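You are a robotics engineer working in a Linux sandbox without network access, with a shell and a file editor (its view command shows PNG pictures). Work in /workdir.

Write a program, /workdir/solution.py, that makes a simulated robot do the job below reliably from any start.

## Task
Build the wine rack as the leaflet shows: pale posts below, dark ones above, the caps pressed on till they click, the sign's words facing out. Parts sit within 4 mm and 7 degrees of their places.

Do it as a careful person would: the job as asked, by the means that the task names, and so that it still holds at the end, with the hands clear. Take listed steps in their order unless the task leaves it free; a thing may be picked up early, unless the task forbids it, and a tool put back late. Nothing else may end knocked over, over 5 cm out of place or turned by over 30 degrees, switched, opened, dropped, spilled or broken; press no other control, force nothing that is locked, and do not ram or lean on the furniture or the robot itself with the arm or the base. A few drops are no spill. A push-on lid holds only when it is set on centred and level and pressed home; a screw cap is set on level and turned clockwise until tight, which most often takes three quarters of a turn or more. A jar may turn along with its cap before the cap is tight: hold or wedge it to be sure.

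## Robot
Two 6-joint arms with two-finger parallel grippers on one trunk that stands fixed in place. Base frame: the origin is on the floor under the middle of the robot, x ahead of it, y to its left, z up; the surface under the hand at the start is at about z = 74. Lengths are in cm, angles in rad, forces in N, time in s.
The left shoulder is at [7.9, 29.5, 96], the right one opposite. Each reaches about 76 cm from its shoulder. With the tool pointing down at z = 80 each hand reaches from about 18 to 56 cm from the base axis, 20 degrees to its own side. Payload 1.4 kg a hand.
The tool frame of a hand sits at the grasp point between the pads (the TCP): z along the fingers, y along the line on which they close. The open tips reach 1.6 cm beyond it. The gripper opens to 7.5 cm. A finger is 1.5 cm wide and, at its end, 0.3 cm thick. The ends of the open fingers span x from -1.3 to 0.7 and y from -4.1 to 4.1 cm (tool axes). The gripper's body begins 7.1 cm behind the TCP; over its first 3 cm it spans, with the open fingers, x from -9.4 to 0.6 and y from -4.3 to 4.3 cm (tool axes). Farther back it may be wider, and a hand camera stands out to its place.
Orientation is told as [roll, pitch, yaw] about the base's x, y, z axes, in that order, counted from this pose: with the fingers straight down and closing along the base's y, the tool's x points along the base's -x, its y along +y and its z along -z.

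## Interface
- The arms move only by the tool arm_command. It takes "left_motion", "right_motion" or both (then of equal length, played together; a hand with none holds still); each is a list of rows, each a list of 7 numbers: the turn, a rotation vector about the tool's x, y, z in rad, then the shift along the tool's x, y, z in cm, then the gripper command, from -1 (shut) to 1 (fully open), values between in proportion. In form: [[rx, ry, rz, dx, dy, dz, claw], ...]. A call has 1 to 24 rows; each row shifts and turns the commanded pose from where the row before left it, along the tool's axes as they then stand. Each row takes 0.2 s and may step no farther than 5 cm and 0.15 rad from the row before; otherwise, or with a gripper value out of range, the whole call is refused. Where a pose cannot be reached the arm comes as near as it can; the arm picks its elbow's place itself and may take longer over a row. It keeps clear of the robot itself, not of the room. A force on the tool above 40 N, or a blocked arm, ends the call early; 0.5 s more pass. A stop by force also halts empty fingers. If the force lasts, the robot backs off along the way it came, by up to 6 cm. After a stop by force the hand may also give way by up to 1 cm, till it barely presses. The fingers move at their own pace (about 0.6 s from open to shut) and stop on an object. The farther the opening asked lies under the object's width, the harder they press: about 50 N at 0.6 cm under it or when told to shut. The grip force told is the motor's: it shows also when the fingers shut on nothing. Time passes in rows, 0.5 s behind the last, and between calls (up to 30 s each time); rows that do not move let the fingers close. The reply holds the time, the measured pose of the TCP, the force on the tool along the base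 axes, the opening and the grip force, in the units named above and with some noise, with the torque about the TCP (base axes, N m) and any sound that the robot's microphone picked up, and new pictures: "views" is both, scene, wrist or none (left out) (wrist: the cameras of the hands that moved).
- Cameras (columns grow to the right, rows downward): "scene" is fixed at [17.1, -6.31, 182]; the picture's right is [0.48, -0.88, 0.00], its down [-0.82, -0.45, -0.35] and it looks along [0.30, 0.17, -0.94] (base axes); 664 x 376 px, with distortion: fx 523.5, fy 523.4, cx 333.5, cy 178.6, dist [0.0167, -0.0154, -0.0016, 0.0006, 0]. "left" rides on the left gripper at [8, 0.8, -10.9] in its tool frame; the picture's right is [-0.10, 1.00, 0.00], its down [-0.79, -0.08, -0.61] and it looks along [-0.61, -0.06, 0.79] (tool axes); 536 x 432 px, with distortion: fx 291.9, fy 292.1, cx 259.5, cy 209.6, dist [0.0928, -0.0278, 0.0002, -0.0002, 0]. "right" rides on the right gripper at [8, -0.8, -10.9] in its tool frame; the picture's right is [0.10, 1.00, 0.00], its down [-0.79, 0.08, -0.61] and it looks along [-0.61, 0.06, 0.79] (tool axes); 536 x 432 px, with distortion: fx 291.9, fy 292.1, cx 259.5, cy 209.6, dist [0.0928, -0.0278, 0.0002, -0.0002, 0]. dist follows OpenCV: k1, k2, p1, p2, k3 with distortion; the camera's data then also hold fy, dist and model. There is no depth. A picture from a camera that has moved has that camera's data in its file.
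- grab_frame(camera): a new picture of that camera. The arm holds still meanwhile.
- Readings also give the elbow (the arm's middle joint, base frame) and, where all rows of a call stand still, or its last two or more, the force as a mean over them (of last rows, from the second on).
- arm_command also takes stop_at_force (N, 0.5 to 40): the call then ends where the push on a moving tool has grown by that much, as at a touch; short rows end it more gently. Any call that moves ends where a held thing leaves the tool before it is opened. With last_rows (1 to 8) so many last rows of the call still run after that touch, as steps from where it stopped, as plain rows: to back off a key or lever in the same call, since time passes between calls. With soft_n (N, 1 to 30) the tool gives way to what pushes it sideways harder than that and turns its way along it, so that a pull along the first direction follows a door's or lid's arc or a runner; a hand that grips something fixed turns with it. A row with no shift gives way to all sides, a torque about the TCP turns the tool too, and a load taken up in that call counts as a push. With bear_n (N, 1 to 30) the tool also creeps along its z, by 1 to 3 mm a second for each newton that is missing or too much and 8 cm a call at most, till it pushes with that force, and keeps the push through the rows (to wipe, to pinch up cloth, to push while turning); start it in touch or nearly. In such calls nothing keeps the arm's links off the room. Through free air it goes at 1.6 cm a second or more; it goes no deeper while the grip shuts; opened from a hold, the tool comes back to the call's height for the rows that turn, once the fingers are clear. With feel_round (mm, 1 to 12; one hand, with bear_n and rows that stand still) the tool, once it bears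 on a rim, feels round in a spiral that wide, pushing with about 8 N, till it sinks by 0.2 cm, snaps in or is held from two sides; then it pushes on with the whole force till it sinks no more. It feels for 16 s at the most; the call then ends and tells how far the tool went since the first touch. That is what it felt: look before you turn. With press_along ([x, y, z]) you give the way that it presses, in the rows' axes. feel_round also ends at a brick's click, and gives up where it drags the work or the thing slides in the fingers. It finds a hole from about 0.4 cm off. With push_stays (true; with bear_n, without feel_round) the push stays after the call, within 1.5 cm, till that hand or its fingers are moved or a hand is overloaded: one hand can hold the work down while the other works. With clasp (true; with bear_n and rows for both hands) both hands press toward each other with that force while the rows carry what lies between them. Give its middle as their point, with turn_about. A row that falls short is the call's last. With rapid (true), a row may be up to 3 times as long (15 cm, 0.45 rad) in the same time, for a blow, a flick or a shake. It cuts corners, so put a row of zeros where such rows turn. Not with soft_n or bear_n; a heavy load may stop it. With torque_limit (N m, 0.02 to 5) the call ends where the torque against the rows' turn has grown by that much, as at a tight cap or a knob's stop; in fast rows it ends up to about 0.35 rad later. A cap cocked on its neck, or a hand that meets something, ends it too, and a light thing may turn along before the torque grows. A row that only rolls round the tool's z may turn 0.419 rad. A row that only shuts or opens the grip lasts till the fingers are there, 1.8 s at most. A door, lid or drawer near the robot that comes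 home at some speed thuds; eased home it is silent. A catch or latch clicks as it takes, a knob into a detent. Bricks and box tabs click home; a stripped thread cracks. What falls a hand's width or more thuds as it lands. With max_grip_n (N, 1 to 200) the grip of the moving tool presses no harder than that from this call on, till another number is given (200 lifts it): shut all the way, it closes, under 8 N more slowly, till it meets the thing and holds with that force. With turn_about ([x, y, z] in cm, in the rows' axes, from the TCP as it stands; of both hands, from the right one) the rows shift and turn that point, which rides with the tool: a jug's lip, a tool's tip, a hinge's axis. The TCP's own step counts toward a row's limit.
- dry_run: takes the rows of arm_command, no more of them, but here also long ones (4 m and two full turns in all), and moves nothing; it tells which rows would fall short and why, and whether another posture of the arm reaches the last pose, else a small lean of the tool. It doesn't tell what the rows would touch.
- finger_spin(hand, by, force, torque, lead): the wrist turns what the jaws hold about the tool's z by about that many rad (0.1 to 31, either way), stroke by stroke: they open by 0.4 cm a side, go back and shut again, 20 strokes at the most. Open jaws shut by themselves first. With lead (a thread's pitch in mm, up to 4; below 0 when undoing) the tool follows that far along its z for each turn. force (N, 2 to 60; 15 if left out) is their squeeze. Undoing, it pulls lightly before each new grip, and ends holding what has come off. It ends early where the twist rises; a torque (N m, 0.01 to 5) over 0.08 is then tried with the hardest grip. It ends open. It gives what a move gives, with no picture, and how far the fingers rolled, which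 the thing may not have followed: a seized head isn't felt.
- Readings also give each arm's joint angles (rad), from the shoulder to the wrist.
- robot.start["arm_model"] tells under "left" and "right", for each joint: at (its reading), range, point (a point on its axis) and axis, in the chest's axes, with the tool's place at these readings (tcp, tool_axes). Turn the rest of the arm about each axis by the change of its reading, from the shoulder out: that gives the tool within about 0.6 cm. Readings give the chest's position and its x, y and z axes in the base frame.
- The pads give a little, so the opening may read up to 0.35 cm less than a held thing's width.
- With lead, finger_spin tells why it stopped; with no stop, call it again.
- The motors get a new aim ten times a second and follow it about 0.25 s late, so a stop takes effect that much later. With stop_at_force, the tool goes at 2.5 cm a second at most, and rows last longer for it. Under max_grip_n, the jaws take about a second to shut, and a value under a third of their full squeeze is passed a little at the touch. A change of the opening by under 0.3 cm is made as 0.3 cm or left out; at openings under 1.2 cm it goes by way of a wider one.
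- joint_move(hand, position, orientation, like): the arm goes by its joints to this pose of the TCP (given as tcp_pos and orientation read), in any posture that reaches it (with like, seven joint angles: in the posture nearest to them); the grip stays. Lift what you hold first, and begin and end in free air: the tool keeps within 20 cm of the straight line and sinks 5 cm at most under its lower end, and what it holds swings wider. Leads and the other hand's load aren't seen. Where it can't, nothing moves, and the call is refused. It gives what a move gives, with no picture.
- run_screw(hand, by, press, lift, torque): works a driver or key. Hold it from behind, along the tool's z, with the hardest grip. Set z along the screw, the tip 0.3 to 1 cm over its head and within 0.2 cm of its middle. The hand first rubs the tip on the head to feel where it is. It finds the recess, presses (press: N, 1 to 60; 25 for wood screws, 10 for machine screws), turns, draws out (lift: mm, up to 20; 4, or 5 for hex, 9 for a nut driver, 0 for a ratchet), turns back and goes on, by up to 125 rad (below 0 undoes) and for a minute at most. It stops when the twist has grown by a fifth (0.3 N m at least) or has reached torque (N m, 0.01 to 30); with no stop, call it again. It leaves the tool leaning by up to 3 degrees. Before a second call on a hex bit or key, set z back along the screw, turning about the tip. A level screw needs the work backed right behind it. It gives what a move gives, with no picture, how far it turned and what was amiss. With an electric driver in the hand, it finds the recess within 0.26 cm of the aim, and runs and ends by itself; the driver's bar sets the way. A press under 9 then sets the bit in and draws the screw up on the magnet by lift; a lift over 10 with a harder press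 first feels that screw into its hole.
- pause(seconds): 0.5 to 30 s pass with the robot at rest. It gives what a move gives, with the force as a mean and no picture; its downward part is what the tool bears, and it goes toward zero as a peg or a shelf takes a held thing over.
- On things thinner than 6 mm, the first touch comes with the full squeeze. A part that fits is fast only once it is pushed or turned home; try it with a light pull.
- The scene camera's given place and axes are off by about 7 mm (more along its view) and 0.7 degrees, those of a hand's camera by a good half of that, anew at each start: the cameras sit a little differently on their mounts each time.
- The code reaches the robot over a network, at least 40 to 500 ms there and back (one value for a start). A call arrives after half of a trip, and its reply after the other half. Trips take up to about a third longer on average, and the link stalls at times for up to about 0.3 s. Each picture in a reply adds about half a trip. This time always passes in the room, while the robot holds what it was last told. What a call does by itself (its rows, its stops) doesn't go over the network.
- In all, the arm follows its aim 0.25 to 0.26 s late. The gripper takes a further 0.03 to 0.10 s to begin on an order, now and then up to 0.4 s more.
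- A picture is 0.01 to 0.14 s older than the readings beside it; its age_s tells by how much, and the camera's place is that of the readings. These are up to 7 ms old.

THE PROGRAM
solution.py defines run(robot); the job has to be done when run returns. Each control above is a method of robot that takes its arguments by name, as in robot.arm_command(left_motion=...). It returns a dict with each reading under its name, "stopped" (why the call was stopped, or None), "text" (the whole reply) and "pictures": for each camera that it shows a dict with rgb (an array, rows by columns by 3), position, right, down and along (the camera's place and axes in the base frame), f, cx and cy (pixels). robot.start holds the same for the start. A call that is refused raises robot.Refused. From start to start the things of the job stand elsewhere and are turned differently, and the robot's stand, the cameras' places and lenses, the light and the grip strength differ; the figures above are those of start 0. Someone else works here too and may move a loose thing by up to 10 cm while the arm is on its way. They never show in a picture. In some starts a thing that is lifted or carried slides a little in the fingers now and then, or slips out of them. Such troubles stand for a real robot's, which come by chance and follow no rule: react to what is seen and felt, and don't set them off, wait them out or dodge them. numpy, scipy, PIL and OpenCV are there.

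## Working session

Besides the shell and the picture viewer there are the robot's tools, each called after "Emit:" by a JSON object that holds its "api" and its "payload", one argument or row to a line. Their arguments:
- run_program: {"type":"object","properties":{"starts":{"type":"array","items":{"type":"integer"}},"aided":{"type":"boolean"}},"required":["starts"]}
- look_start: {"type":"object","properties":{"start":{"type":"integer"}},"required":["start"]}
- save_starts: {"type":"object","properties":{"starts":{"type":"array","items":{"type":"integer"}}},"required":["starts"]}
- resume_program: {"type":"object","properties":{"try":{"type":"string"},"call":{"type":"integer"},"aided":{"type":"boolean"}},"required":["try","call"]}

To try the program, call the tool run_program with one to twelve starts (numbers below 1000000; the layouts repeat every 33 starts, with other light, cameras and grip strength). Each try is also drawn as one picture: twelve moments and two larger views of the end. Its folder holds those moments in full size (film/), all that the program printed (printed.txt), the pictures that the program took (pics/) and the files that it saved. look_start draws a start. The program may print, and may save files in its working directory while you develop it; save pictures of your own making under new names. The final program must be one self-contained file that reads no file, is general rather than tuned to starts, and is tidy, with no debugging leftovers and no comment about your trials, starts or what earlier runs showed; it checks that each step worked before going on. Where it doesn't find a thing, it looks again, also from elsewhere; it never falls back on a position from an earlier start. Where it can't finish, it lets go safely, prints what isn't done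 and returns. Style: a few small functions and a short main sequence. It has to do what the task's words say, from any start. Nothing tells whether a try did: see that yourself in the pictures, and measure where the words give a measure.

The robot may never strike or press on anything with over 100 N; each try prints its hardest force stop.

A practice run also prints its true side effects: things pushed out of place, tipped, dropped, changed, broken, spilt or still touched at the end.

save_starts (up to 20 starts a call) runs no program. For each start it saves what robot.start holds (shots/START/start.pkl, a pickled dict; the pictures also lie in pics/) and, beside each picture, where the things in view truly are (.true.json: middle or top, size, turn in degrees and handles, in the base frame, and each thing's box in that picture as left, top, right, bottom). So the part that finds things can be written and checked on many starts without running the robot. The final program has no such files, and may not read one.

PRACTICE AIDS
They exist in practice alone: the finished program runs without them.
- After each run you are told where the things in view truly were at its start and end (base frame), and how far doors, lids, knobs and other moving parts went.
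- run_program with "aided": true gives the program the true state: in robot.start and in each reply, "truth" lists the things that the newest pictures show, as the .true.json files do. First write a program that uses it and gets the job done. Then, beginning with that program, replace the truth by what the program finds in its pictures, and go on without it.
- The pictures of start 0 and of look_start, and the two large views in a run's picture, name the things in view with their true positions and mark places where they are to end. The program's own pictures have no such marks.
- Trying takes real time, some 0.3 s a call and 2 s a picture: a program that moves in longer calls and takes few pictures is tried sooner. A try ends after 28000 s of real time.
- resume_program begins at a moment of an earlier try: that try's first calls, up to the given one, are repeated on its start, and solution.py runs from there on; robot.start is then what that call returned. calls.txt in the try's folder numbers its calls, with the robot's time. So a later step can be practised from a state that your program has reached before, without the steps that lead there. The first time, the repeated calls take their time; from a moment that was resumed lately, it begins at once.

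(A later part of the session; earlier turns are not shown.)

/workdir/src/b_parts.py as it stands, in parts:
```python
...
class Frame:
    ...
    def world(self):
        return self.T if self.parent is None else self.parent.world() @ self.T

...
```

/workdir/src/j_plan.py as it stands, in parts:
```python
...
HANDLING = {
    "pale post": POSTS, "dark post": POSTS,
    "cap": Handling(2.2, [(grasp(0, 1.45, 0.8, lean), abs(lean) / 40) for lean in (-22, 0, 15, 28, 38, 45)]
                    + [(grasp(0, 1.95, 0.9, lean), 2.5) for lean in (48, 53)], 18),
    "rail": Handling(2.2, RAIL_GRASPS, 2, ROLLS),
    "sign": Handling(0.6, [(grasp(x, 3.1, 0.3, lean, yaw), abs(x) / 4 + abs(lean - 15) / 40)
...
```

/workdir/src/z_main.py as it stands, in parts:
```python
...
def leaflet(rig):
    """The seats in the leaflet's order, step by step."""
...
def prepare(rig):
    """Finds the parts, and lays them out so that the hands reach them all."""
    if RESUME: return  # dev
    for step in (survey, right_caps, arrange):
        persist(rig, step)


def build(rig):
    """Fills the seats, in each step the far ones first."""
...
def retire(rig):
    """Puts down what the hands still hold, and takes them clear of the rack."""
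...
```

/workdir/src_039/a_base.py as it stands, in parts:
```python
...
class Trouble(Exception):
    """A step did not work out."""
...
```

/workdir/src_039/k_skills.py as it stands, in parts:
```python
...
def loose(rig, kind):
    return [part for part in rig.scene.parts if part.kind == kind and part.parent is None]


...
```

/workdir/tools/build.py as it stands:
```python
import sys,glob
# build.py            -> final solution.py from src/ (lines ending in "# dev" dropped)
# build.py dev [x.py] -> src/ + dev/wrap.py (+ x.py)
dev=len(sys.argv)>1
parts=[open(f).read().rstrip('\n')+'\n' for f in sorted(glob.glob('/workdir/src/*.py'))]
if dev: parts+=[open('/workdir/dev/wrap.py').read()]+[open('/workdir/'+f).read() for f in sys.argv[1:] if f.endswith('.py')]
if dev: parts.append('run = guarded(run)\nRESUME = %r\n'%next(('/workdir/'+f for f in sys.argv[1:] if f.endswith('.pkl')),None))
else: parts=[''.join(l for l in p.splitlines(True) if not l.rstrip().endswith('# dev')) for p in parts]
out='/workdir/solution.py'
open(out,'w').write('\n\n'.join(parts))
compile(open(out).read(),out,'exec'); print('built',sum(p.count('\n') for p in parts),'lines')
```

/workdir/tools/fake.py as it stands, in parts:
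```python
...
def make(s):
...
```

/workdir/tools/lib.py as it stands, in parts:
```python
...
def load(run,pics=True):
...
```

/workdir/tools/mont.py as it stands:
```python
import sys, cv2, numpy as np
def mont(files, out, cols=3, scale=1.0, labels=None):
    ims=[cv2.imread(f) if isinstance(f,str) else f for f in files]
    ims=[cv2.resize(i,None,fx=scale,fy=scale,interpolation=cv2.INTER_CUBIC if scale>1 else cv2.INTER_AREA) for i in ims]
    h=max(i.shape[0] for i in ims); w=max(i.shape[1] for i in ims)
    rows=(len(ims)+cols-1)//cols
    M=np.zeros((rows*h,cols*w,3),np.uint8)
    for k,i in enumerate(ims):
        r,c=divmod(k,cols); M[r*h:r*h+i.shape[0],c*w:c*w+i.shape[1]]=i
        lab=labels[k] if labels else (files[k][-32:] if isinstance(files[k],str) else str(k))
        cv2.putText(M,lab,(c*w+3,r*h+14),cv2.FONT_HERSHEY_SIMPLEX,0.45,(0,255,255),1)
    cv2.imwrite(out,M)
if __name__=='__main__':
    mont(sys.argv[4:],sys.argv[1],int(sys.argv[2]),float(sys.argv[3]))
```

```bash
cd /workdir; cat src/h_rig.py; grep -n "def let_go" -A28 src/k_skills.py; grep -n "def park" -A22 src/*.py; grep -n "def set_aside" -A25 src/*.py
```

```text
# ---------------------------------------------------------------- moving and looking


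class Rig:
    """The robot with all that is known of it and of the table."""

    def __init__(self, robot):
        self.robot, self.reply, self.sounds, self.seen = robot, robot.start, "", []
        self.arms = [Arm(side, robot.start) for side in ("left", "right")]
        self.base, self.steps, self.posts, self.stuck = Part("base", np.eye(4)), [], {}, []
        self.troubles, self.chance = 0, np.random.default_rng(0)
        self.forget()

    def forget(self):
        """Begins with nothing known of the table and of the arms' errors."""
        self.scene, self.edges, self.missing, self.arranged = Scene(), None, [], False
        self.fixed = [block((15, 200), (-200, 200), (0, TABLE + 15))]
        for arm in self.arms:
            arm.errors = np.zeros(len(ARM_DOUBT))
            self.scene.doubt(arm, ARM_DOUBT)
            self.scene.doubt(arm.camera, [0.3] * 3 + [0.006] * 3)

    def whim(self, shape):
        """Costs by chance that grow with each trouble, so that a step is not tried the same way again."""
        return self.chance.random(shape) * max(0, self.troubles - 1)

    def other(self, arm):
        return self.arms[arm is self.arms[0]]

    def unknown(self):
        """The room in which the lost parts most likely are."""
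        return [rod(11, (0, TABLE + part.shape.points[:, 2].max()), *part.T[:2, 3]) for part in self.missing if part.T[0, 3]]

    def space(self, arm):
        """All that is in an arm's way now."""
        other = self.other(arm)
        parts = [part for part in self.scene.parts if part is not arm.load]
        return Space(arm, TRUNK + self.fixed + self.unknown(), parts, other.coarse(other.q))

    def workspace(self, arm, without=None, parts=None):
        """What is in an arm's way while it works on a part, the other arm being parked."""
        other = self.other(arm)
        parts = [part for part in parts or self.scene.parts if part not in (arm.load, without)]
        return Space(arm, TRUNK + self.fixed[:2], parts, other.coarse(other.parked)[::2])

    def take(self, reply):
        self.reply = reply
        for arm in self.arms:
            before = arm.q
            arm.read(reply)
            if np.abs(arm.q - before).max() > 5e-4:
                self.scene.drift(arm, norm(arm.q - before))

    def play(self, paths, rest=1, **options):
        """Leads arms through lists of joint angles, and lets them rest for some rows."""
        plans = {arm: arm.rows(path) for arm, path in paths.items()}
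        count = max(len(rows) for rows, _ in plans.values()) + rest
        motions = {arm.side + "_motion": (rows + [[0.0] * 6 + rows[-1][6:]] * count)[:count]
                   for arm, (rows, _) in plans.items()}
        for first in range(0, count, 24):
            try:
                reply = self.robot.arm_command(**{hand: rows[first:first + 24] for hand, rows in motions.items()}, **options)
            except self.robot.Refused as refusal:
                self.halt(refusal)
            self.take(reply)
            self.sounds += " ".join(line for line in reply["text"].splitlines() if line.startswith("heard"))
            if reply["stopped"]:
                self.halt(reply["stopped"])
            if "out of reach" in reply["text"]:
                miss = max(norm(arm.chain(path[-1])[0][:3, 3] - arm.reading[:3, 3]) for arm, path in paths.items())
                for arm in paths:
                    arm.guard += 0.7 * (miss > 1.5 and "robot's body" in reply["text"])
                return self.halt("a pose was out of reach" if miss > 1.5 else None)
        for arm, path in paths.items():
            arm.aim = path[-1]
        return reply

    def halt(self, trouble):
        """A motion has ended early: the arms go on from where they are."""
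        for arm in self.arms:
            arm.aim, arm.astray = arm.q, True
        if trouble:
            raise Trouble(trouble)

    def align(self, arm):
        """Commands an arm's aim outright, for rows only tell steps from a command that a stop has changed."""
        T, arm.astray = arm.chain(arm.aim)[0] @ DOWN, False
        angles = Rot.from_matrix(T[:3, :3]).as_euler("xyz")
        try:
            self.take(self.robot.joint_move(hand=arm.side, position=T[:3, 3].tolist(), orientation=angles.tolist(),
                                            like=np.insert(arm.aim, 2, 0).tolist()))
            log("aligned", arm.side, np.degrees(arm.q - arm.aim))  # dev
        except self.robot.Refused as refusal:
            raise Trouble(refusal)

    def move(self, arm, q, opening=None):
        """Goes to these joint angles around all that is in the way; the fingers open first or close last."""
        arm.opening = max(arm.opening, opening or 0.0)
        way = self.space(arm).route(q)
        log("move", arm.side, len(way), arm.true_chain(q)[0][:3, 3])  # dev
        self.play({arm: arm.led([stop for stop in way for _ in range(2)])})
        miss = twist(inv(arm.world()) @ arm.true_chain(q)[0])
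        if norm(miss[:3]) > 3 or norm(miss[3:]) > 0.12:
            self.halt(f"the {arm.side} arm did not get where it was sent")
        if arm.astray:
            self.align(arm)
        if opening is not None and opening < arm.opening:
            self.set_fingers(opening, arm)

    def follow(self, arm, path, learn=0.0):
        """Goes through joint angles close by; in free air it can learn how far the joints trail."""
        self.play({arm: arm.led(path)})
        arm.bias = np.clip(arm.bias + learn * (path[-1] - arm.q), -0.03, 0.03)
        log("   ", arm.side[0], len(path), "miss", arm.world()[:3, 3] - arm.true_chain(path[-1])[0][:3, 3], np.degrees(arm.q - path[-1]), arm.sense.astype(int), np.degrees(arm.bias) if learn else arm.force)  # dev

    def glide(self, arm, *poses, pace=1.2, learn=0.0):
        """Takes the tool straight from pose to pose."""
        path = []
        for start, end in zip((arm.world(), *poses), poses):
            step = twist(inv(start) @ end)
            count = int(max(norm(step[:3]) / pace, norm(step[3:]) / 0.06)) + 1
            path += [start @ pose(*np.split(step * (i + 1) / count, 2)) for i in range(count)]
        self.follow(arm, arm.reach(path), learn)

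    def hover(self, arm, T, points, within):
        """Comes down to a pose till these points of its load are in place, all joints sliding as they will below it."""
        for learn in (1.0, 0.7, 0.5, 0.5):
            back, q = arm.reach([shift(z=0.5) @ T, T])
            back -= 0.6 * FRICTION * np.sign(q - back + 3e-4 * arm.sense)
            self.follow(arm, [back, back, (back + q) / 2, q], learn)
            if norm((apply(arm.world() @ inv(T), points) - points) * [1, 1, 0.2]).max() < within:
                break

    def press(self, arm, force):
        """Pushes straight down for a moment."""
        lead = arm.yielding(arm.q, [0, 0, -force])
        self.play({arm: [arm.aim + part * lead for part in (0.4, 0.7, 1, 1, 1, 1, 0.6, 0.3, 0)]})

    def withdraw(self, arm, up=0.0, back=0.0):
        """Takes the tool up and back along its fingers, as far as it reaches with ease."""
        stages = np.linspace(0, 1, int(max(up, back) / 1.3) + 2)[1:]
        steps = [shift(z=t * up) @ arm.world() @ shift(z=-t * back) for t in stages]
        q, reached = arm.solve(np.array(steps), arm.q)
        path = list(q[np.logical_and.accumulate(reached & np.isfinite(arm.strain(q)))])
        if path:
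            self.follow(arm, path)

    def lift_clear(self, arm):
        """Raises a load till it touches nothing."""
        for _ in range(4):
            space = self.workspace(arm)
            if space.gaps(*space.body(arm.q)).min() < 0.2:
                self.withdraw(arm, up=2)

    def relax(self, *arms):
        """Takes the strain out of the joints."""
        self.play({arm: [arm.q + arm.bias] for arm in arms}, rest=0)

    def set_fingers(self, opening, *arms):
        for arm in arms:
            arm.opening = opening
        self.play({arm: [arm.aim] for arm in arms}, rest=1)

    def shoot(self, *arms):
        """A reply with the pictures of these hands."""
        return self.play({arm: [arm.aim] for arm in arms}, rest=0, views="wrist")

    def views(self, reply):
        return [View(arm, reply, self.other(arm)) for arm in self.arms if arm.side in reply["pictures"]]

    def look(self, *arms, at=None):
        """Takes pictures and fits the estimate to them, with an eye on one part."""
        self.seen = self.views(self.shoot(*arms))
        tally = self.scene.refit(self.seen, at)
        log("refit", self.scene.trials) if len(self.scene.trials) > 1 and np.argmax(self.scene.trials) else None  # dev
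        (expected, hits), place = counts(tally, self.base), self.base.T[:3, 3]
        if expected > 150 and hits < 0.55 * expected and self.base not in self.missing:
            around = sorted(itertools.product(range(-9, 10, 3), repeat=2), key=norm)
            tally = self.scene.seek(self.seen, self.base, tally, [shift(*offset) for offset in around])
        if at and at.kind == "rail" and share(tally, at) < 0.78:
            up = at.T[:3, 2]
            tally = self.scene.seek(self.seen, at, tally, [rolled(2)] * at.was_lost + [shift(-SCALLOP), shift(SCALLOP)])
            if at.T[:3, 2] @ up < 0:
                at.fallen = True
                raise Trouble("the rail is the other way up")
        snap(self, tally); self.tally = tally  # dev
        if norm(self.base.T[:3, 3] - place) > 1.2:
            self.arranged = False
            raise Trouble("the rack has been moved")
        return tally
137:def let_go(rig, arm):
138-    arm.load = None
139-    rig.set_fingers(min(7.5, arm.gap + 1.7), arm)
140-    rig.withdraw(arm, back=6.5)
141-
142-
143-def catch(rig, arm, seat, turn):
144-    """Lines the load up over its seat by the pictures of both hands, and tries till it goes a little way on."""
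145-    part = arm.load
146-    over, caught, *onward = min(map(seat.entry, (-1, 1)), key=lambda entry: as_held(
147-        rig, arm, seat.pose() @ np.array(entry) @ turn, 1)[0].clip(0, 20).sum())
148-
149-    def hover(aside, within):
150-        T = seat.pose() @ aside @ over @ turn
151-        rig.hover(arm, tool_at(arm, T), apply(T, seat.marks()), within)
152-    hover(shift(z=0.5), 1.0)
153-    for attempt in range(10):
154-        angle, rings = (attempt * np.pi, attempt % 5) if part.kind == "sign" else (attempt * 2.4, attempt)
155-        aside = shift(*0.09 * np.sqrt(rings) * np.array([np.sin(angle), np.cos(angle)]))
156-        for _ in range(3):
157-            before = offsets(part, seat, seat.pose() @ turn)
158-            rig.scene.loosen(arm.grip, 0.4 * IN_HAND)
159-            tally = rig.look(*rig.arms, at=part)
160-            check_rack(rig, tally)
161-            log("look: change", offsets(part, seat, seat.pose() @ turn) - before, "share", share(tally, part), "grip", twist(arm.grip.T))  # dev
162-            change = np.abs(offsets(part, seat, seat.pose() @ turn) - before).max()
163-            if change > 5:
164-                raise Trouble(f"the {part.kind} is held otherwise than was thought")
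165-            hover(aside, 0.07)
src/k_skills.py:63:def park(rig, arm):
src/k_skills.py-64-    rig.move(arm, arm.parked, 0.0)
src/k_skills.py-65-
src/k_skills.py-66-
src/k_skills.py-67-def make_room(rig, arm, *stops):
src/k_skills.py-68-    """Parks the other arm if it is near the way through these joint angles."""
src/k_skills.py-69-    other, way = rig.other(arm), np.vstack([np.linspace(a, b, 6) for a, b in zip((arm.q, *stops), stops)])
src/k_skills.py-70-    if Space(arm, [], [], other.coarse(other.q)).gaps(*arm.spheres(way[1:])).min() < 6:
src/k_skills.py-71-        park(rig, other)
src/k_skills.py-72-
src/k_skills.py-73-
src/k_skills.py-74-def check(rig, part, *arms):
src/k_skills.py-75-    """Looks at a part anew, and makes sure that it is where it is thought to be."""
src/k_skills.py-76-    rig.scene.shake(part, 0.3)
src/k_skills.py-77-    if not is_seen(share(rig.look(*arms, at=part), part), part.kind) and part.parent is None:
src/k_skills.py-78-        mislay(rig, part)
src/k_skills.py-79-        raise Trouble(f"the {part.kind} is not where it was")
src/k_skills.py-80-
src/k_skills.py-81-
src/k_skills.py-82-def check_rack(rig, tally):
src/k_skills.py-83-    """Makes sure that some pictures have shown the rack where it is thought to be."""
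src/k_skills.py-84-    expected, hits = counts(tally, rig.base)
src/k_skills.py-85-    if expected > 120 and hits < 0.27 * expected:
src/k_skills.py:271:def set_aside(rig, arm):
src/k_skills.py-272-    """Puts what a hand holds on a free spot, upright if the grasp allows it, and a cap at least so that it can be righted."""
src/k_skills.py-273-    part = arm.load
src/k_skills.py-274-    for margin, lie in itertools.product((2.5, 1.2), lies(part)):
src/k_skills.py-275-        spots = thinned(free_spots(rig, part, margin=margin), (34, arm.pivots[0, 1] / 1.5), 40)
src/k_skills.py-276-        poses = np.array([spot @ turn @ lie for spot in spots for turn in HANDLING[part.kind].turns])
src/k_skills.py-277-        costs, q = as_held(rig, arm, poses, 3) if spots else (np.inf, None)
src/k_skills.py-278-        if np.min(costs) == np.inf:
src/k_skills.py-279-            continue
src/k_skills.py-280-        best = np.argsort(costs + np.linspace(0, 2, len(costs)))[:min(200, np.isfinite(costs).sum())]
src/k_skills.py-281-        if part.kind == "cap" and lie[2, 2] < 0.8:
src/k_skills.py-282-            grasps = np.concatenate([RIGHTING.grasps, flat(0, 0, 0, np.pi) @ RIGHTING.grasps])
src/k_skills.py-283-            onward = [stances(rig.workspace(hand), poses[best], grasps, RIGHTING.opening + 1, 3.5)[0] for hand in rig.arms]
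src/k_skills.py-284-            best = best[np.argsort(costs[best] + np.min(onward + np.tile(RIGHTING.costs, 2)[:, None], (0, 1), initial=50))]
src/k_skills.py-285-        log("ASIDE", part.kind, poses[best[0], :2, 3], "tilt", np.degrees(np.arccos(lie[2, 2])), poses[best[0], :3, 2])  # dev
src/k_skills.py-286-        make_room(rig, arm, q[best[0]])
src/k_skills.py-287-        put_down(rig, arm, poses[best[0]], q[best[0]])
src/k_skills.py-288-        return mislay(rig, part)
src/k_skills.py-289-    raise Trouble(f"there is no room to put the {part.kind} down")
src/k_skills.py-290-
src/k_skills.py-291-
src/k_skills.py-292-def wishes(rig, part, seat):
src/k_skills.py-293-    """For each arm, what each grasp is worth to it when it takes a part over: to seat it, or else to hand it back."""
src/k_skills.py-294-    handling = PASSING[part.kind]
src/k_skills.py-295-    back = np.array([min(crowding(inv(G), handling.width, handling).min(), 8) for G in handling.grasps])
src/k_skills.py-296-    return np.minimum(Grips(rig, part, seat.pose(), False, handling=handling).cost, 15 + back + handling.costs / 2)
```

```bash
cd /workdir/tools; cat > t49.py <<'E'
from fake import *
lib.log=lambda *a:None; lib.FRICTION*=0; lib.STIFFNESS*=1e6; lib.checkpoint=lambda r:None; lib.survey=lambda *a:True
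rig=make(3); rig.steps=leaflet(rig); lib.RESUME=None
arm=rig.arms[1]
part=loose(rig,'pale post')[0]
rig.width=HANDLING['pale post'].width
class Stop(Exception): pass
def stop(*a,**k): raise Stop()
lib.catch=stop
try:
    prepare(rig); build(rig)
except Stop: pass
for a in rig.arms: print(a.side,a.load and a.load.kind,a.world()[:3,3].round(1))
def no(*a): raise Trouble('no room')
lib.set_aside=no
import time; t=time.time()
held=[a.load for a in rig.arms if a.load]
retire(rig)
for a in rig.arms: print(a.side,a.load and a.load.kind,a.world()[:3,3].round(1),a.opening)
print([p.world()[:3,3].round(1) for p in held],time.time()-t)
E
OMP_NUM_THREADS=1 timeout 300 python3 t49.py 2>&1 | tail
```

```text
    fetch(rig, seat)
    ~~~~~^^^^^^^^^^^
  File "/workdir/src/k_skills.py", line 396, in fetch
    return carry(rig, part, seat, takings[part], leaving)
  File "/workdir/src/k_skills.py", line 234, in carry
    pick(rig, arm, part, taking.handling, taking.handling.grasps[choice[1]], way, q_take)
    ~~~~^^^^^^^^^^^^^^^^^^^^^^^^^^^^^^^^^^^^^^^^^^^^^^^^^^^^^^^^^^^^^^^^^^^^^^^^^^^^^^^^^
  File "/workdir/src/k_skills.py", line 117, in pick
    raise Trouble(f"the grip on the {part.kind} failed")
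lib.Trouble: the grip on the sign failed
```

```bash
cd /workdir; python3 tools/build.py; diff solution.py final_039.py | head -80; wc -l solution.py; grep -n "dev\b\|log(\|RESUME\|Recorder\|checkpoint" solution.py | head; python3 -m pyflakes solution.py 2>&1 | head
```

```text
built 2378 lines
149,153d148
< def rolled(quarters):
<     """A rail's frame after it has rolled about its middle line."""
<     return pose((0, 0, RAIL / 2), (quarters * QUARTER, 0, 0)) @ shift(z=-RAIL / 2)
< 
< 
208d202
<         self.was_lost = False
767,768c761,762
<     def seek(self, views, part, tally, steps):
<         """Tries other poses for a part that matches badly, and takes one that is clearly better."""
---
>     def seek(self, views, part, tally, offsets):
>         """Tries other places for a part that matches badly, and takes one that is clearly better."""
771c765
<         for step in steps:
---
>         for offset in offsets:
773c767
<             part.T = part.T @ step
---
>             part.T = part.T @ shift(*offset)
1258c1252
<             tally = self.scene.seek(self.seen, self.base, tally, [shift(*offset) for offset in around])
---
>             tally = self.scene.seek(self.seen, self.base, tally, around)
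1260,1264c1254
<             up = at.T[:3, 2]
<             tally = self.scene.seek(self.seen, at, tally, [rolled(2)] * at.was_lost + [shift(-SCALLOP), shift(SCALLOP)])
<             if at.T[:3, 2] @ up < 0:
<                 at.fallen = True
<                 raise Trouble("the rail is the other way up")
---
>             tally = self.scene.seek(self.seen, at, tally, [(-SCALLOP, 0), (SCALLOP, 0)])
1311c1301
<     part.parent, part.T, part.was_lost = None, part.world(), True
---
>     part.parent, part.T = None, part.world()
2233,2236c2223
<     if part.kind == "rail":
<         mistakes = [T @ shift(x) @ rolled(quarters) for x in (0, *LANDS, -SCALLOP, SCALLOP) for quarters in range(4)]
<         matched, T = best_match(rig.scene.parts, dict.fromkeys(near + views[-3:]), "rail", mistakes)
<     if matched < {"sign": 0.5, "rail": 0.4}.get(part.kind, 0.33):
---
>     if matched < (0.5 if part.kind == "sign" else 0.33):
2373,2381d2359
< def give_up(rig, arm):
<     """Lowers a load that cannot be carried off onto what is under it, and lets go."""
<     space = rig.workspace(arm)
<     for _ in range(40):
<         if space.gaps(*space.body(arm.q)).min() > 0.6:
<             rig.glide(arm, shift(z=-1) @ arm.world())
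<     let_go(rig, arm)
< 
< 
2386c2364
<     for arm, step in itertools.product(rig.arms, (set_aside, give_up)):
---
>     for arm in rig.arms:
2389c2367
<                 step(rig, arm)
---
>                 set_aside(rig, arm)
2404 solution.py
412:# A colour is log(red/green), log(blue/green) and log(green), against the table's. For each surface:
446:    r, g, b = cv2.split(cv2.log(cv2.GaussianBlur(rgb.astype(np.float32), (0, 0), 0.8) + 2))
958:                score += facing * np.log(marks.clip(0.4, 2.5)).sum()
python3.13: No module named pyflakes
```

```bash
cd /workdir/tools; cat > t49.py <<'E'
from fake import *
def lg(*a):
    if a[0] in('CARRY','DELIVER'): rig.width=HANDLING[a[1]].width
lib.log=lg; lib.FRICTION*=0; lib.STIFFNESS*=1e6; lib.checkpoint=lambda r:None; lib.survey=lambda *a:True
rig=make(3); rig.steps=leaflet(rig); lib.RESUME=None
class Stop(Exception): pass
def stop(*a,**k): raise Stop()
try:
    prepare(rig); lib.catch=stop; build(rig)
except Stop: pass
for a in rig.arms: print(a.side,a.load and a.load.kind,a.world()[:3,3].round(1))
def no(*a): raise Trouble('no room')
lib.set_aside=no
import time; t=time.time()
held=[a.load for a in rig.arms if a.load]
retire(rig)
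for a in rig.arms: print(a.side,a.load and a.load.kind,a.world()[:3,3].round(1),a.opening)
print([p.world()[:3,3].round(1) for p in held],time.time()-t)
E
OMP_NUM_THREADS=1 timeout 300 python3 t49.py 2>&1 | tail; cd ..; cp solution.py final_041.py; rm -rf src_041; cp -r src src_041; python3 -c "import solution"
```

```text
left None [49.8 31.4 90.7]
right sign [45.  11.5 82.3]
left None [ 25.  34. 102.] 0.0
right None [ 25. -34. 102.] 0.0
[array([ 23.5, -34. ,  99. ])] 2.7285962104797363
```

Emit:
{"api": "run_program", "payload": {
  "starts": [121,122,123,124]
}}

```text
start 121: the program ran to its end; ended at 1273 s after 606 calls; force stops 0; side effects: none; picture: runs/042_start121/film.png
truly, at the start (base frame, cm): rack base middle [45.3, 1.3, 77.0], turned 176.0 degrees; scalloped rail middle [25.0, 13.5, 75.4], turned -92.0 degrees; scalloped rail middle [33.1, 36.7, 75.4], turned -99.0 degrees; scalloped rail middle [40.2, 37.5, 75.4], turned -90.0 degrees; scalloped rail middle [46.6, 31.8, 75.4], turned -91.0 degrees; scalloped rail middle [50.8, 34.9, 75.4], turned -90.0 degrees; scalloped rail middle [58.6, 31.3, 75.4], turned 93.0 degrees; dark post middle [55.0, -21.7, 80.6], turned -90.0 degrees; dark post middle [55.0, -26.9, 80.6], turned -90.0 degrees; dark post middle [55.0, -32.1, 80.6], turned -90.0 degrees; dark post middle [55.0, -37.3, 80.6], turned -90.0 degrees; pale post middle [49.0, -21.7, 80.6], turned -90.0 degrees; pale post middle [49.0, -26.9, 80.6], turned -90.0 degrees; pale post middle [49.0, -32.1, 80.6], turned -90.0 degrees; pale post middle [49.0, -37.3, 80.6], turned -90.0 degrees; slate sign middle [31.2, -23.3, 76.5], turned -93.0 degrees
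truly, at the end (base frame, cm): rack base middle [42.3, -0.2, 77.0], turned -144.0 degrees; scalloped rail middle [39.7, 3.7, 87.4], turned -144.0 degrees; scalloped rail middle [39.6, 3.5, 77.2], turned -144.0 degrees; scalloped rail middle [46.7, -6.1, 87.4], turned -144.0 degrees; scalloped rail middle [46.7, -6.1, 77.2], turned -144.0 degrees; scalloped rail middle [46.7, -6.1, 97.6], turned -144.0 degrees; scalloped rail middle [39.7, 3.6, 97.6], turned -144.0 degrees; dark post middle [28.3, -4.7, 94.6], turned -172.0 degrees; dark post middle [35.3, -14.3, 94.6], turned 146.0 degrees; dark post middle [51.0, 11.8, 94.6], turned -113.0 degrees; dark post middle [58.0, 2.1, 94.6], turned -93.0 degrees; pale post middle [58.0, 2.1, 84.4], turned 26.0 degrees; pale post middle [51.0, 11.9, 84.4], turned 25.0 degrees; pale post middle [28.3, -4.6, 84.4], turned -94.0 degrees; pale post middle [35.4, -14.4, 84.4], turned 107.0 degrees; slate sign middle [37.4, 6.7, 77.9], turned -144.0 degrees
The rack is built.

start 122: the program ran to its end; ended at 1341 s after 627 calls; force stops 0; side effects: none; picture: runs/042_start122/film.png
truly, at the start (base frame, cm): rack base middle [51.6, 2.5, 77.0], turned 78.0 degrees; scalloped rail middle [30.8, 43.3, 75.4], turned 91.0 degrees; scalloped rail middle [36.3, 37.6, 75.4], turned -88.0 degrees; scalloped rail middle [42.7, 38.7, 75.4], turned -85.0 degrees; scalloped rail middle [49.4, 39.0, 75.4], turned -89.0 degrees; scalloped rail middle [55.5, 39.8, 75.4], turned -95.0 degrees; scalloped rail middle [61.3, 39.8, 75.4], turned -89.0 degrees; dark post middle [60.8, -22.3, 80.6], turned -78.0 degrees; dark post middle [61.9, -27.4, 80.6], turned -78.0 degrees; dark post middle [62.9, -32.5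, 80.6], turned -78.0 degrees; dark post middle [64.0, -37.6, 80.6], turned -78.0 degrees; pale post middle [54.9, -23.6, 80.6], turned -78.0 degrees; pale post middle [56.0, -28.7, 80.6], turned -78.0 degrees; pale post middle [57.1, -33.8, 80.6], turned -78.0 degrees; pale post middle [58.1, -38.8, 80.6], turned -78.0 degrees; slate sign middle [34.2, -32.2, 76.5], turned -81.0 degrees
truly, at the end (base frame, cm): rack base middle [35.4, 3.2, 77.0], turned 92.0 degrees; scalloped rail middle [40.1, 3.3, 77.2], turned -88.0 degrees; scalloped rail middle [28.1, 3.0, 77.2], turned 92.0 degrees; scalloped rail middle [40.1, 3.4, 87.4], turned -89.0 degrees; scalloped rail middle [28.0, 3.0, 87.4], turned -88.0 degrees; scalloped rail middle [40.1, 3.4, 97.6], turned 92.0 degrees; scalloped rail middle [28.1, 3.0, 97.6], turned 91.0 degrees; dark post middle [39.7, 17.4, 94.6], turned -68.0 degrees; dark post middle [28.5, -11.0, 94.6], turned 35.0 degrees; dark post middle [27.7, 17.0, 94.6], turned 95.0 degrees; dark post middle [40.5, -10.6, 94.6], turned 14.0 degrees; pale post middle [39.7, 17.4, 84.4], turned 35.0 degrees; pale post middle [40.5, -10.6, 84.4], turned -66.0 degrees; pale post middle [28.5, -11.0, 84.4], turned 31.0 degrees; slate sign middle [44.0, 3.5, 77.9], turned 92.0 degrees; brass cap middle [28.5, -11.0, 100.2], turned 85.0 degrees
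The rack is built.

start 123: the program ran to its end; ended at 1573 s after 602 calls; force stops 0; side effects: none; picture: runs/042_start123/film.png
truly, at the start (base frame, cm): rack base middle [36.3, 2.7, 77.0], turned 179.0 degrees; scalloped rail middle [22.8, 39.6, 75.4], turned -85.0 degrees; scalloped rail middle [30.2, 39.7, 75.4], turned -89.0 degrees; scalloped rail middle [36.5, 34.9, 75.4], turned -88.0 degrees; scalloped rail middle [42.3, 38.0, 75.4], turned -91.0 degrees; scalloped rail middle [46.4, 37.5, 75.4], turned -90.0 degrees; scalloped rail middle [52.8, 32.6, 75.4], turned -82.0 degrees; dark post middle [51.9, -13.3, 80.6], turned -77.0 degrees; dark post middle [53.1, -18.3, 80.6], turned -77.0 degrees; dark post middle [54.2, -23.4, 80.6], turned -77.0 degrees; dark post middle [55.3, -28.5, 80.6], turned -77.0 degrees; pale post middle [46.1, -14.6, 80.6], turned -77.0 degrees; pale post middle [47.2, -19.6, 80.6], turned -77.0 degrees; pale post middle [48.3, -24.7, 80.6], turned -77.0 degrees; pale post middle [49.5, -29.8, 80.6], turned -77.0 degrees; slate sign middle [29.7, -28.5, 76.5], turned -74.0 degrees
truly, at the end (base frame, cm): rack base middle [38.1, 3.8, 77.0], turned 179.0 degrees; scalloped rail middle [38.2, 8.4, 77.2], turned 179.0 degrees; scalloped rail middle [38.1, -3.6, 77.2], turned 179.0 degrees; scalloped rail middle [38.2, 8.4, 87.4], turned -1.0 degrees; scalloped rail middle [38.1, -3.6, 87.4], turned 179.0 degrees; scalloped rail middle [38.2, 8.4, 97.6], turned 179.0 degrees; scalloped rail middle [38.0, -3.6, 97.6], turned -1.0 degrees; dark post middle [24.0, -3.4, 94.6], turned -21.0 degrees; dark post middle [24.2, 8.6, 94.6], turned -60.0 degrees; dark post middle [52.1, -3.7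, 94.6], turned -139.0 degrees; dark post middle [52.2, 8.3, 94.6], turned -121.0 degrees; pale post middle [52.2, 8.3, 84.4], turned 22.0 degrees; pale post middle [24.1, -3.4, 84.4], turned -177.0 degrees; pale post middle [52.1, -3.7, 84.4], turned -180.0 degrees; slate sign middle [38.2, 12.4, 77.9], turned 179.0 degrees; brass cap middle [52.2, 8.3, 100.2], turned -26.0 degrees
The rack is built.

start 124: the program ran to its end; ended at 1343 s after 565 calls; force stops 0; side effects: none; picture: runs/042_start124/film.png
truly, at the start (base frame, cm): rack base middle [39.3, 6.9, 77.0], turned -90.0 degrees; scalloped rail middle [21.1, 18.0, 75.4], turned 101.0 degrees; scalloped rail middle [29.4, 42.0, 75.4], turned -87.0 degrees; scalloped rail middle [35.9, 44.0, 75.4], turned -93.0 degrees; scalloped rail middle [41.9, 41.5, 75.4], turned -88.0 degrees; scalloped rail middle [48.1, 40.5, 75.4], turned -90.0 degrees; scalloped rail middle [54.7, 27.5, 75.4], turned -91.0 degrees; dark post middle [47.8, -14.2, 80.6], turned -90.0 degrees; dark post middle [47.7, -19.4, 80.6], turned -90.0 degrees; dark post middle [47.7, -24.6, 80.6], turned -90.0 degrees; dark post middle [47.7, -29.8, 80.6], turned -90.0 degrees; pale post middle [41.8, -14.2, 80.6], turned -90.0 degrees; pale post middle [41.7, -19.4, 80.6], turned -90.0 degrees; pale post middle [41.7, -24.6, 80.6], turned -90.0 degrees; pale post middle [41.7, -29.8, 80.6], turned -90.0 degrees; slate sign middle [23.0, -27.1, 76.5], turned -100.0 degrees
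truly, at the end (base frame, cm): rack base middle [39.3, 6.9, 77.0], turned -90.0 degrees; scalloped rail middle [46.6, 7.0, 77.2], turned 90.0 degrees; scalloped rail middle [34.6, 6.9, 77.2], turned 90.0 degrees; scalloped rail middle [46.6, 7.0, 87.4], turned 90.0 degrees; scalloped rail middle [34.7, 7.0, 87.4], turned 91.0 degrees; scalloped rail middle [46.7, 7.0, 97.6], turned 90.0 degrees; scalloped rail middle [34.7, 7.0, 97.6], turned -90.0 degrees; dark post middle [34.7, -7.0, 94.6], turned 140.0 degrees; dark post middle [46.8, -7.0, 94.6], turned -100.0 degrees; dark post middle [34.6, 21.0, 94.6], turned -100.0 degrees; dark post middle [46.5, 21.0, 94.6], turned -99.0 degrees; pale post middle [46.5, 21.0, 84.4], turned 60.0 degrees; pale post middle [34.6, 20.9, 84.4], turned 41.0 degrees; pale post middle [34.8, -7.1, 84.4], turned -159.0 degrees; pale post middle [46.7, -7.0, 84.4], turned 40.0 degrees; slate sign middle [30.7, 6.9, 77.9], turned -90.0 degrees
The rack is built.
```

```bash
cd /workdir; cat tools/ends.py | head -30; python3 tools/ends.py 042_start121 042_start122 042_start123 042_start124; cp view/a.png view/e1.png; python3 tools/ends.py 040_start117 040_start118 040_start119; cp view/a.png view/e2.png
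```

```text
# ends.py runs... : last film frame and the last two wrist pictures (turned upright) of each try
import sys,glob,cv2,numpy as np; sys.path.insert(0,'/workdir/tools')
from mont import mont
ims=[];labs=[]
for r in sys.argv[1:]:
    d=f'/workdir/runs/{r}/'
    f=cv2.imread(sorted(glob.glob(d+'film/*.png'))[-1]); h,w=f.shape[:2]
    ims.append(cv2.resize(f[:,int(w*.3):],(432,340))); labs.append(r)
    for p in sorted(glob.glob(d+'pics/*.png'),key=lambda s:int(s.split('/')[-1].split('_')[0]))[-2:]:
        ims.append(cv2.resize(np.clip(cv2.imread(p)[::-1,::-1]*1.25,0,255).astype(np.uint8),(432,340))); labs.append(p.split('/')[-1])
mont(ims,'/workdir/view/a.png',3,1,labs)
```

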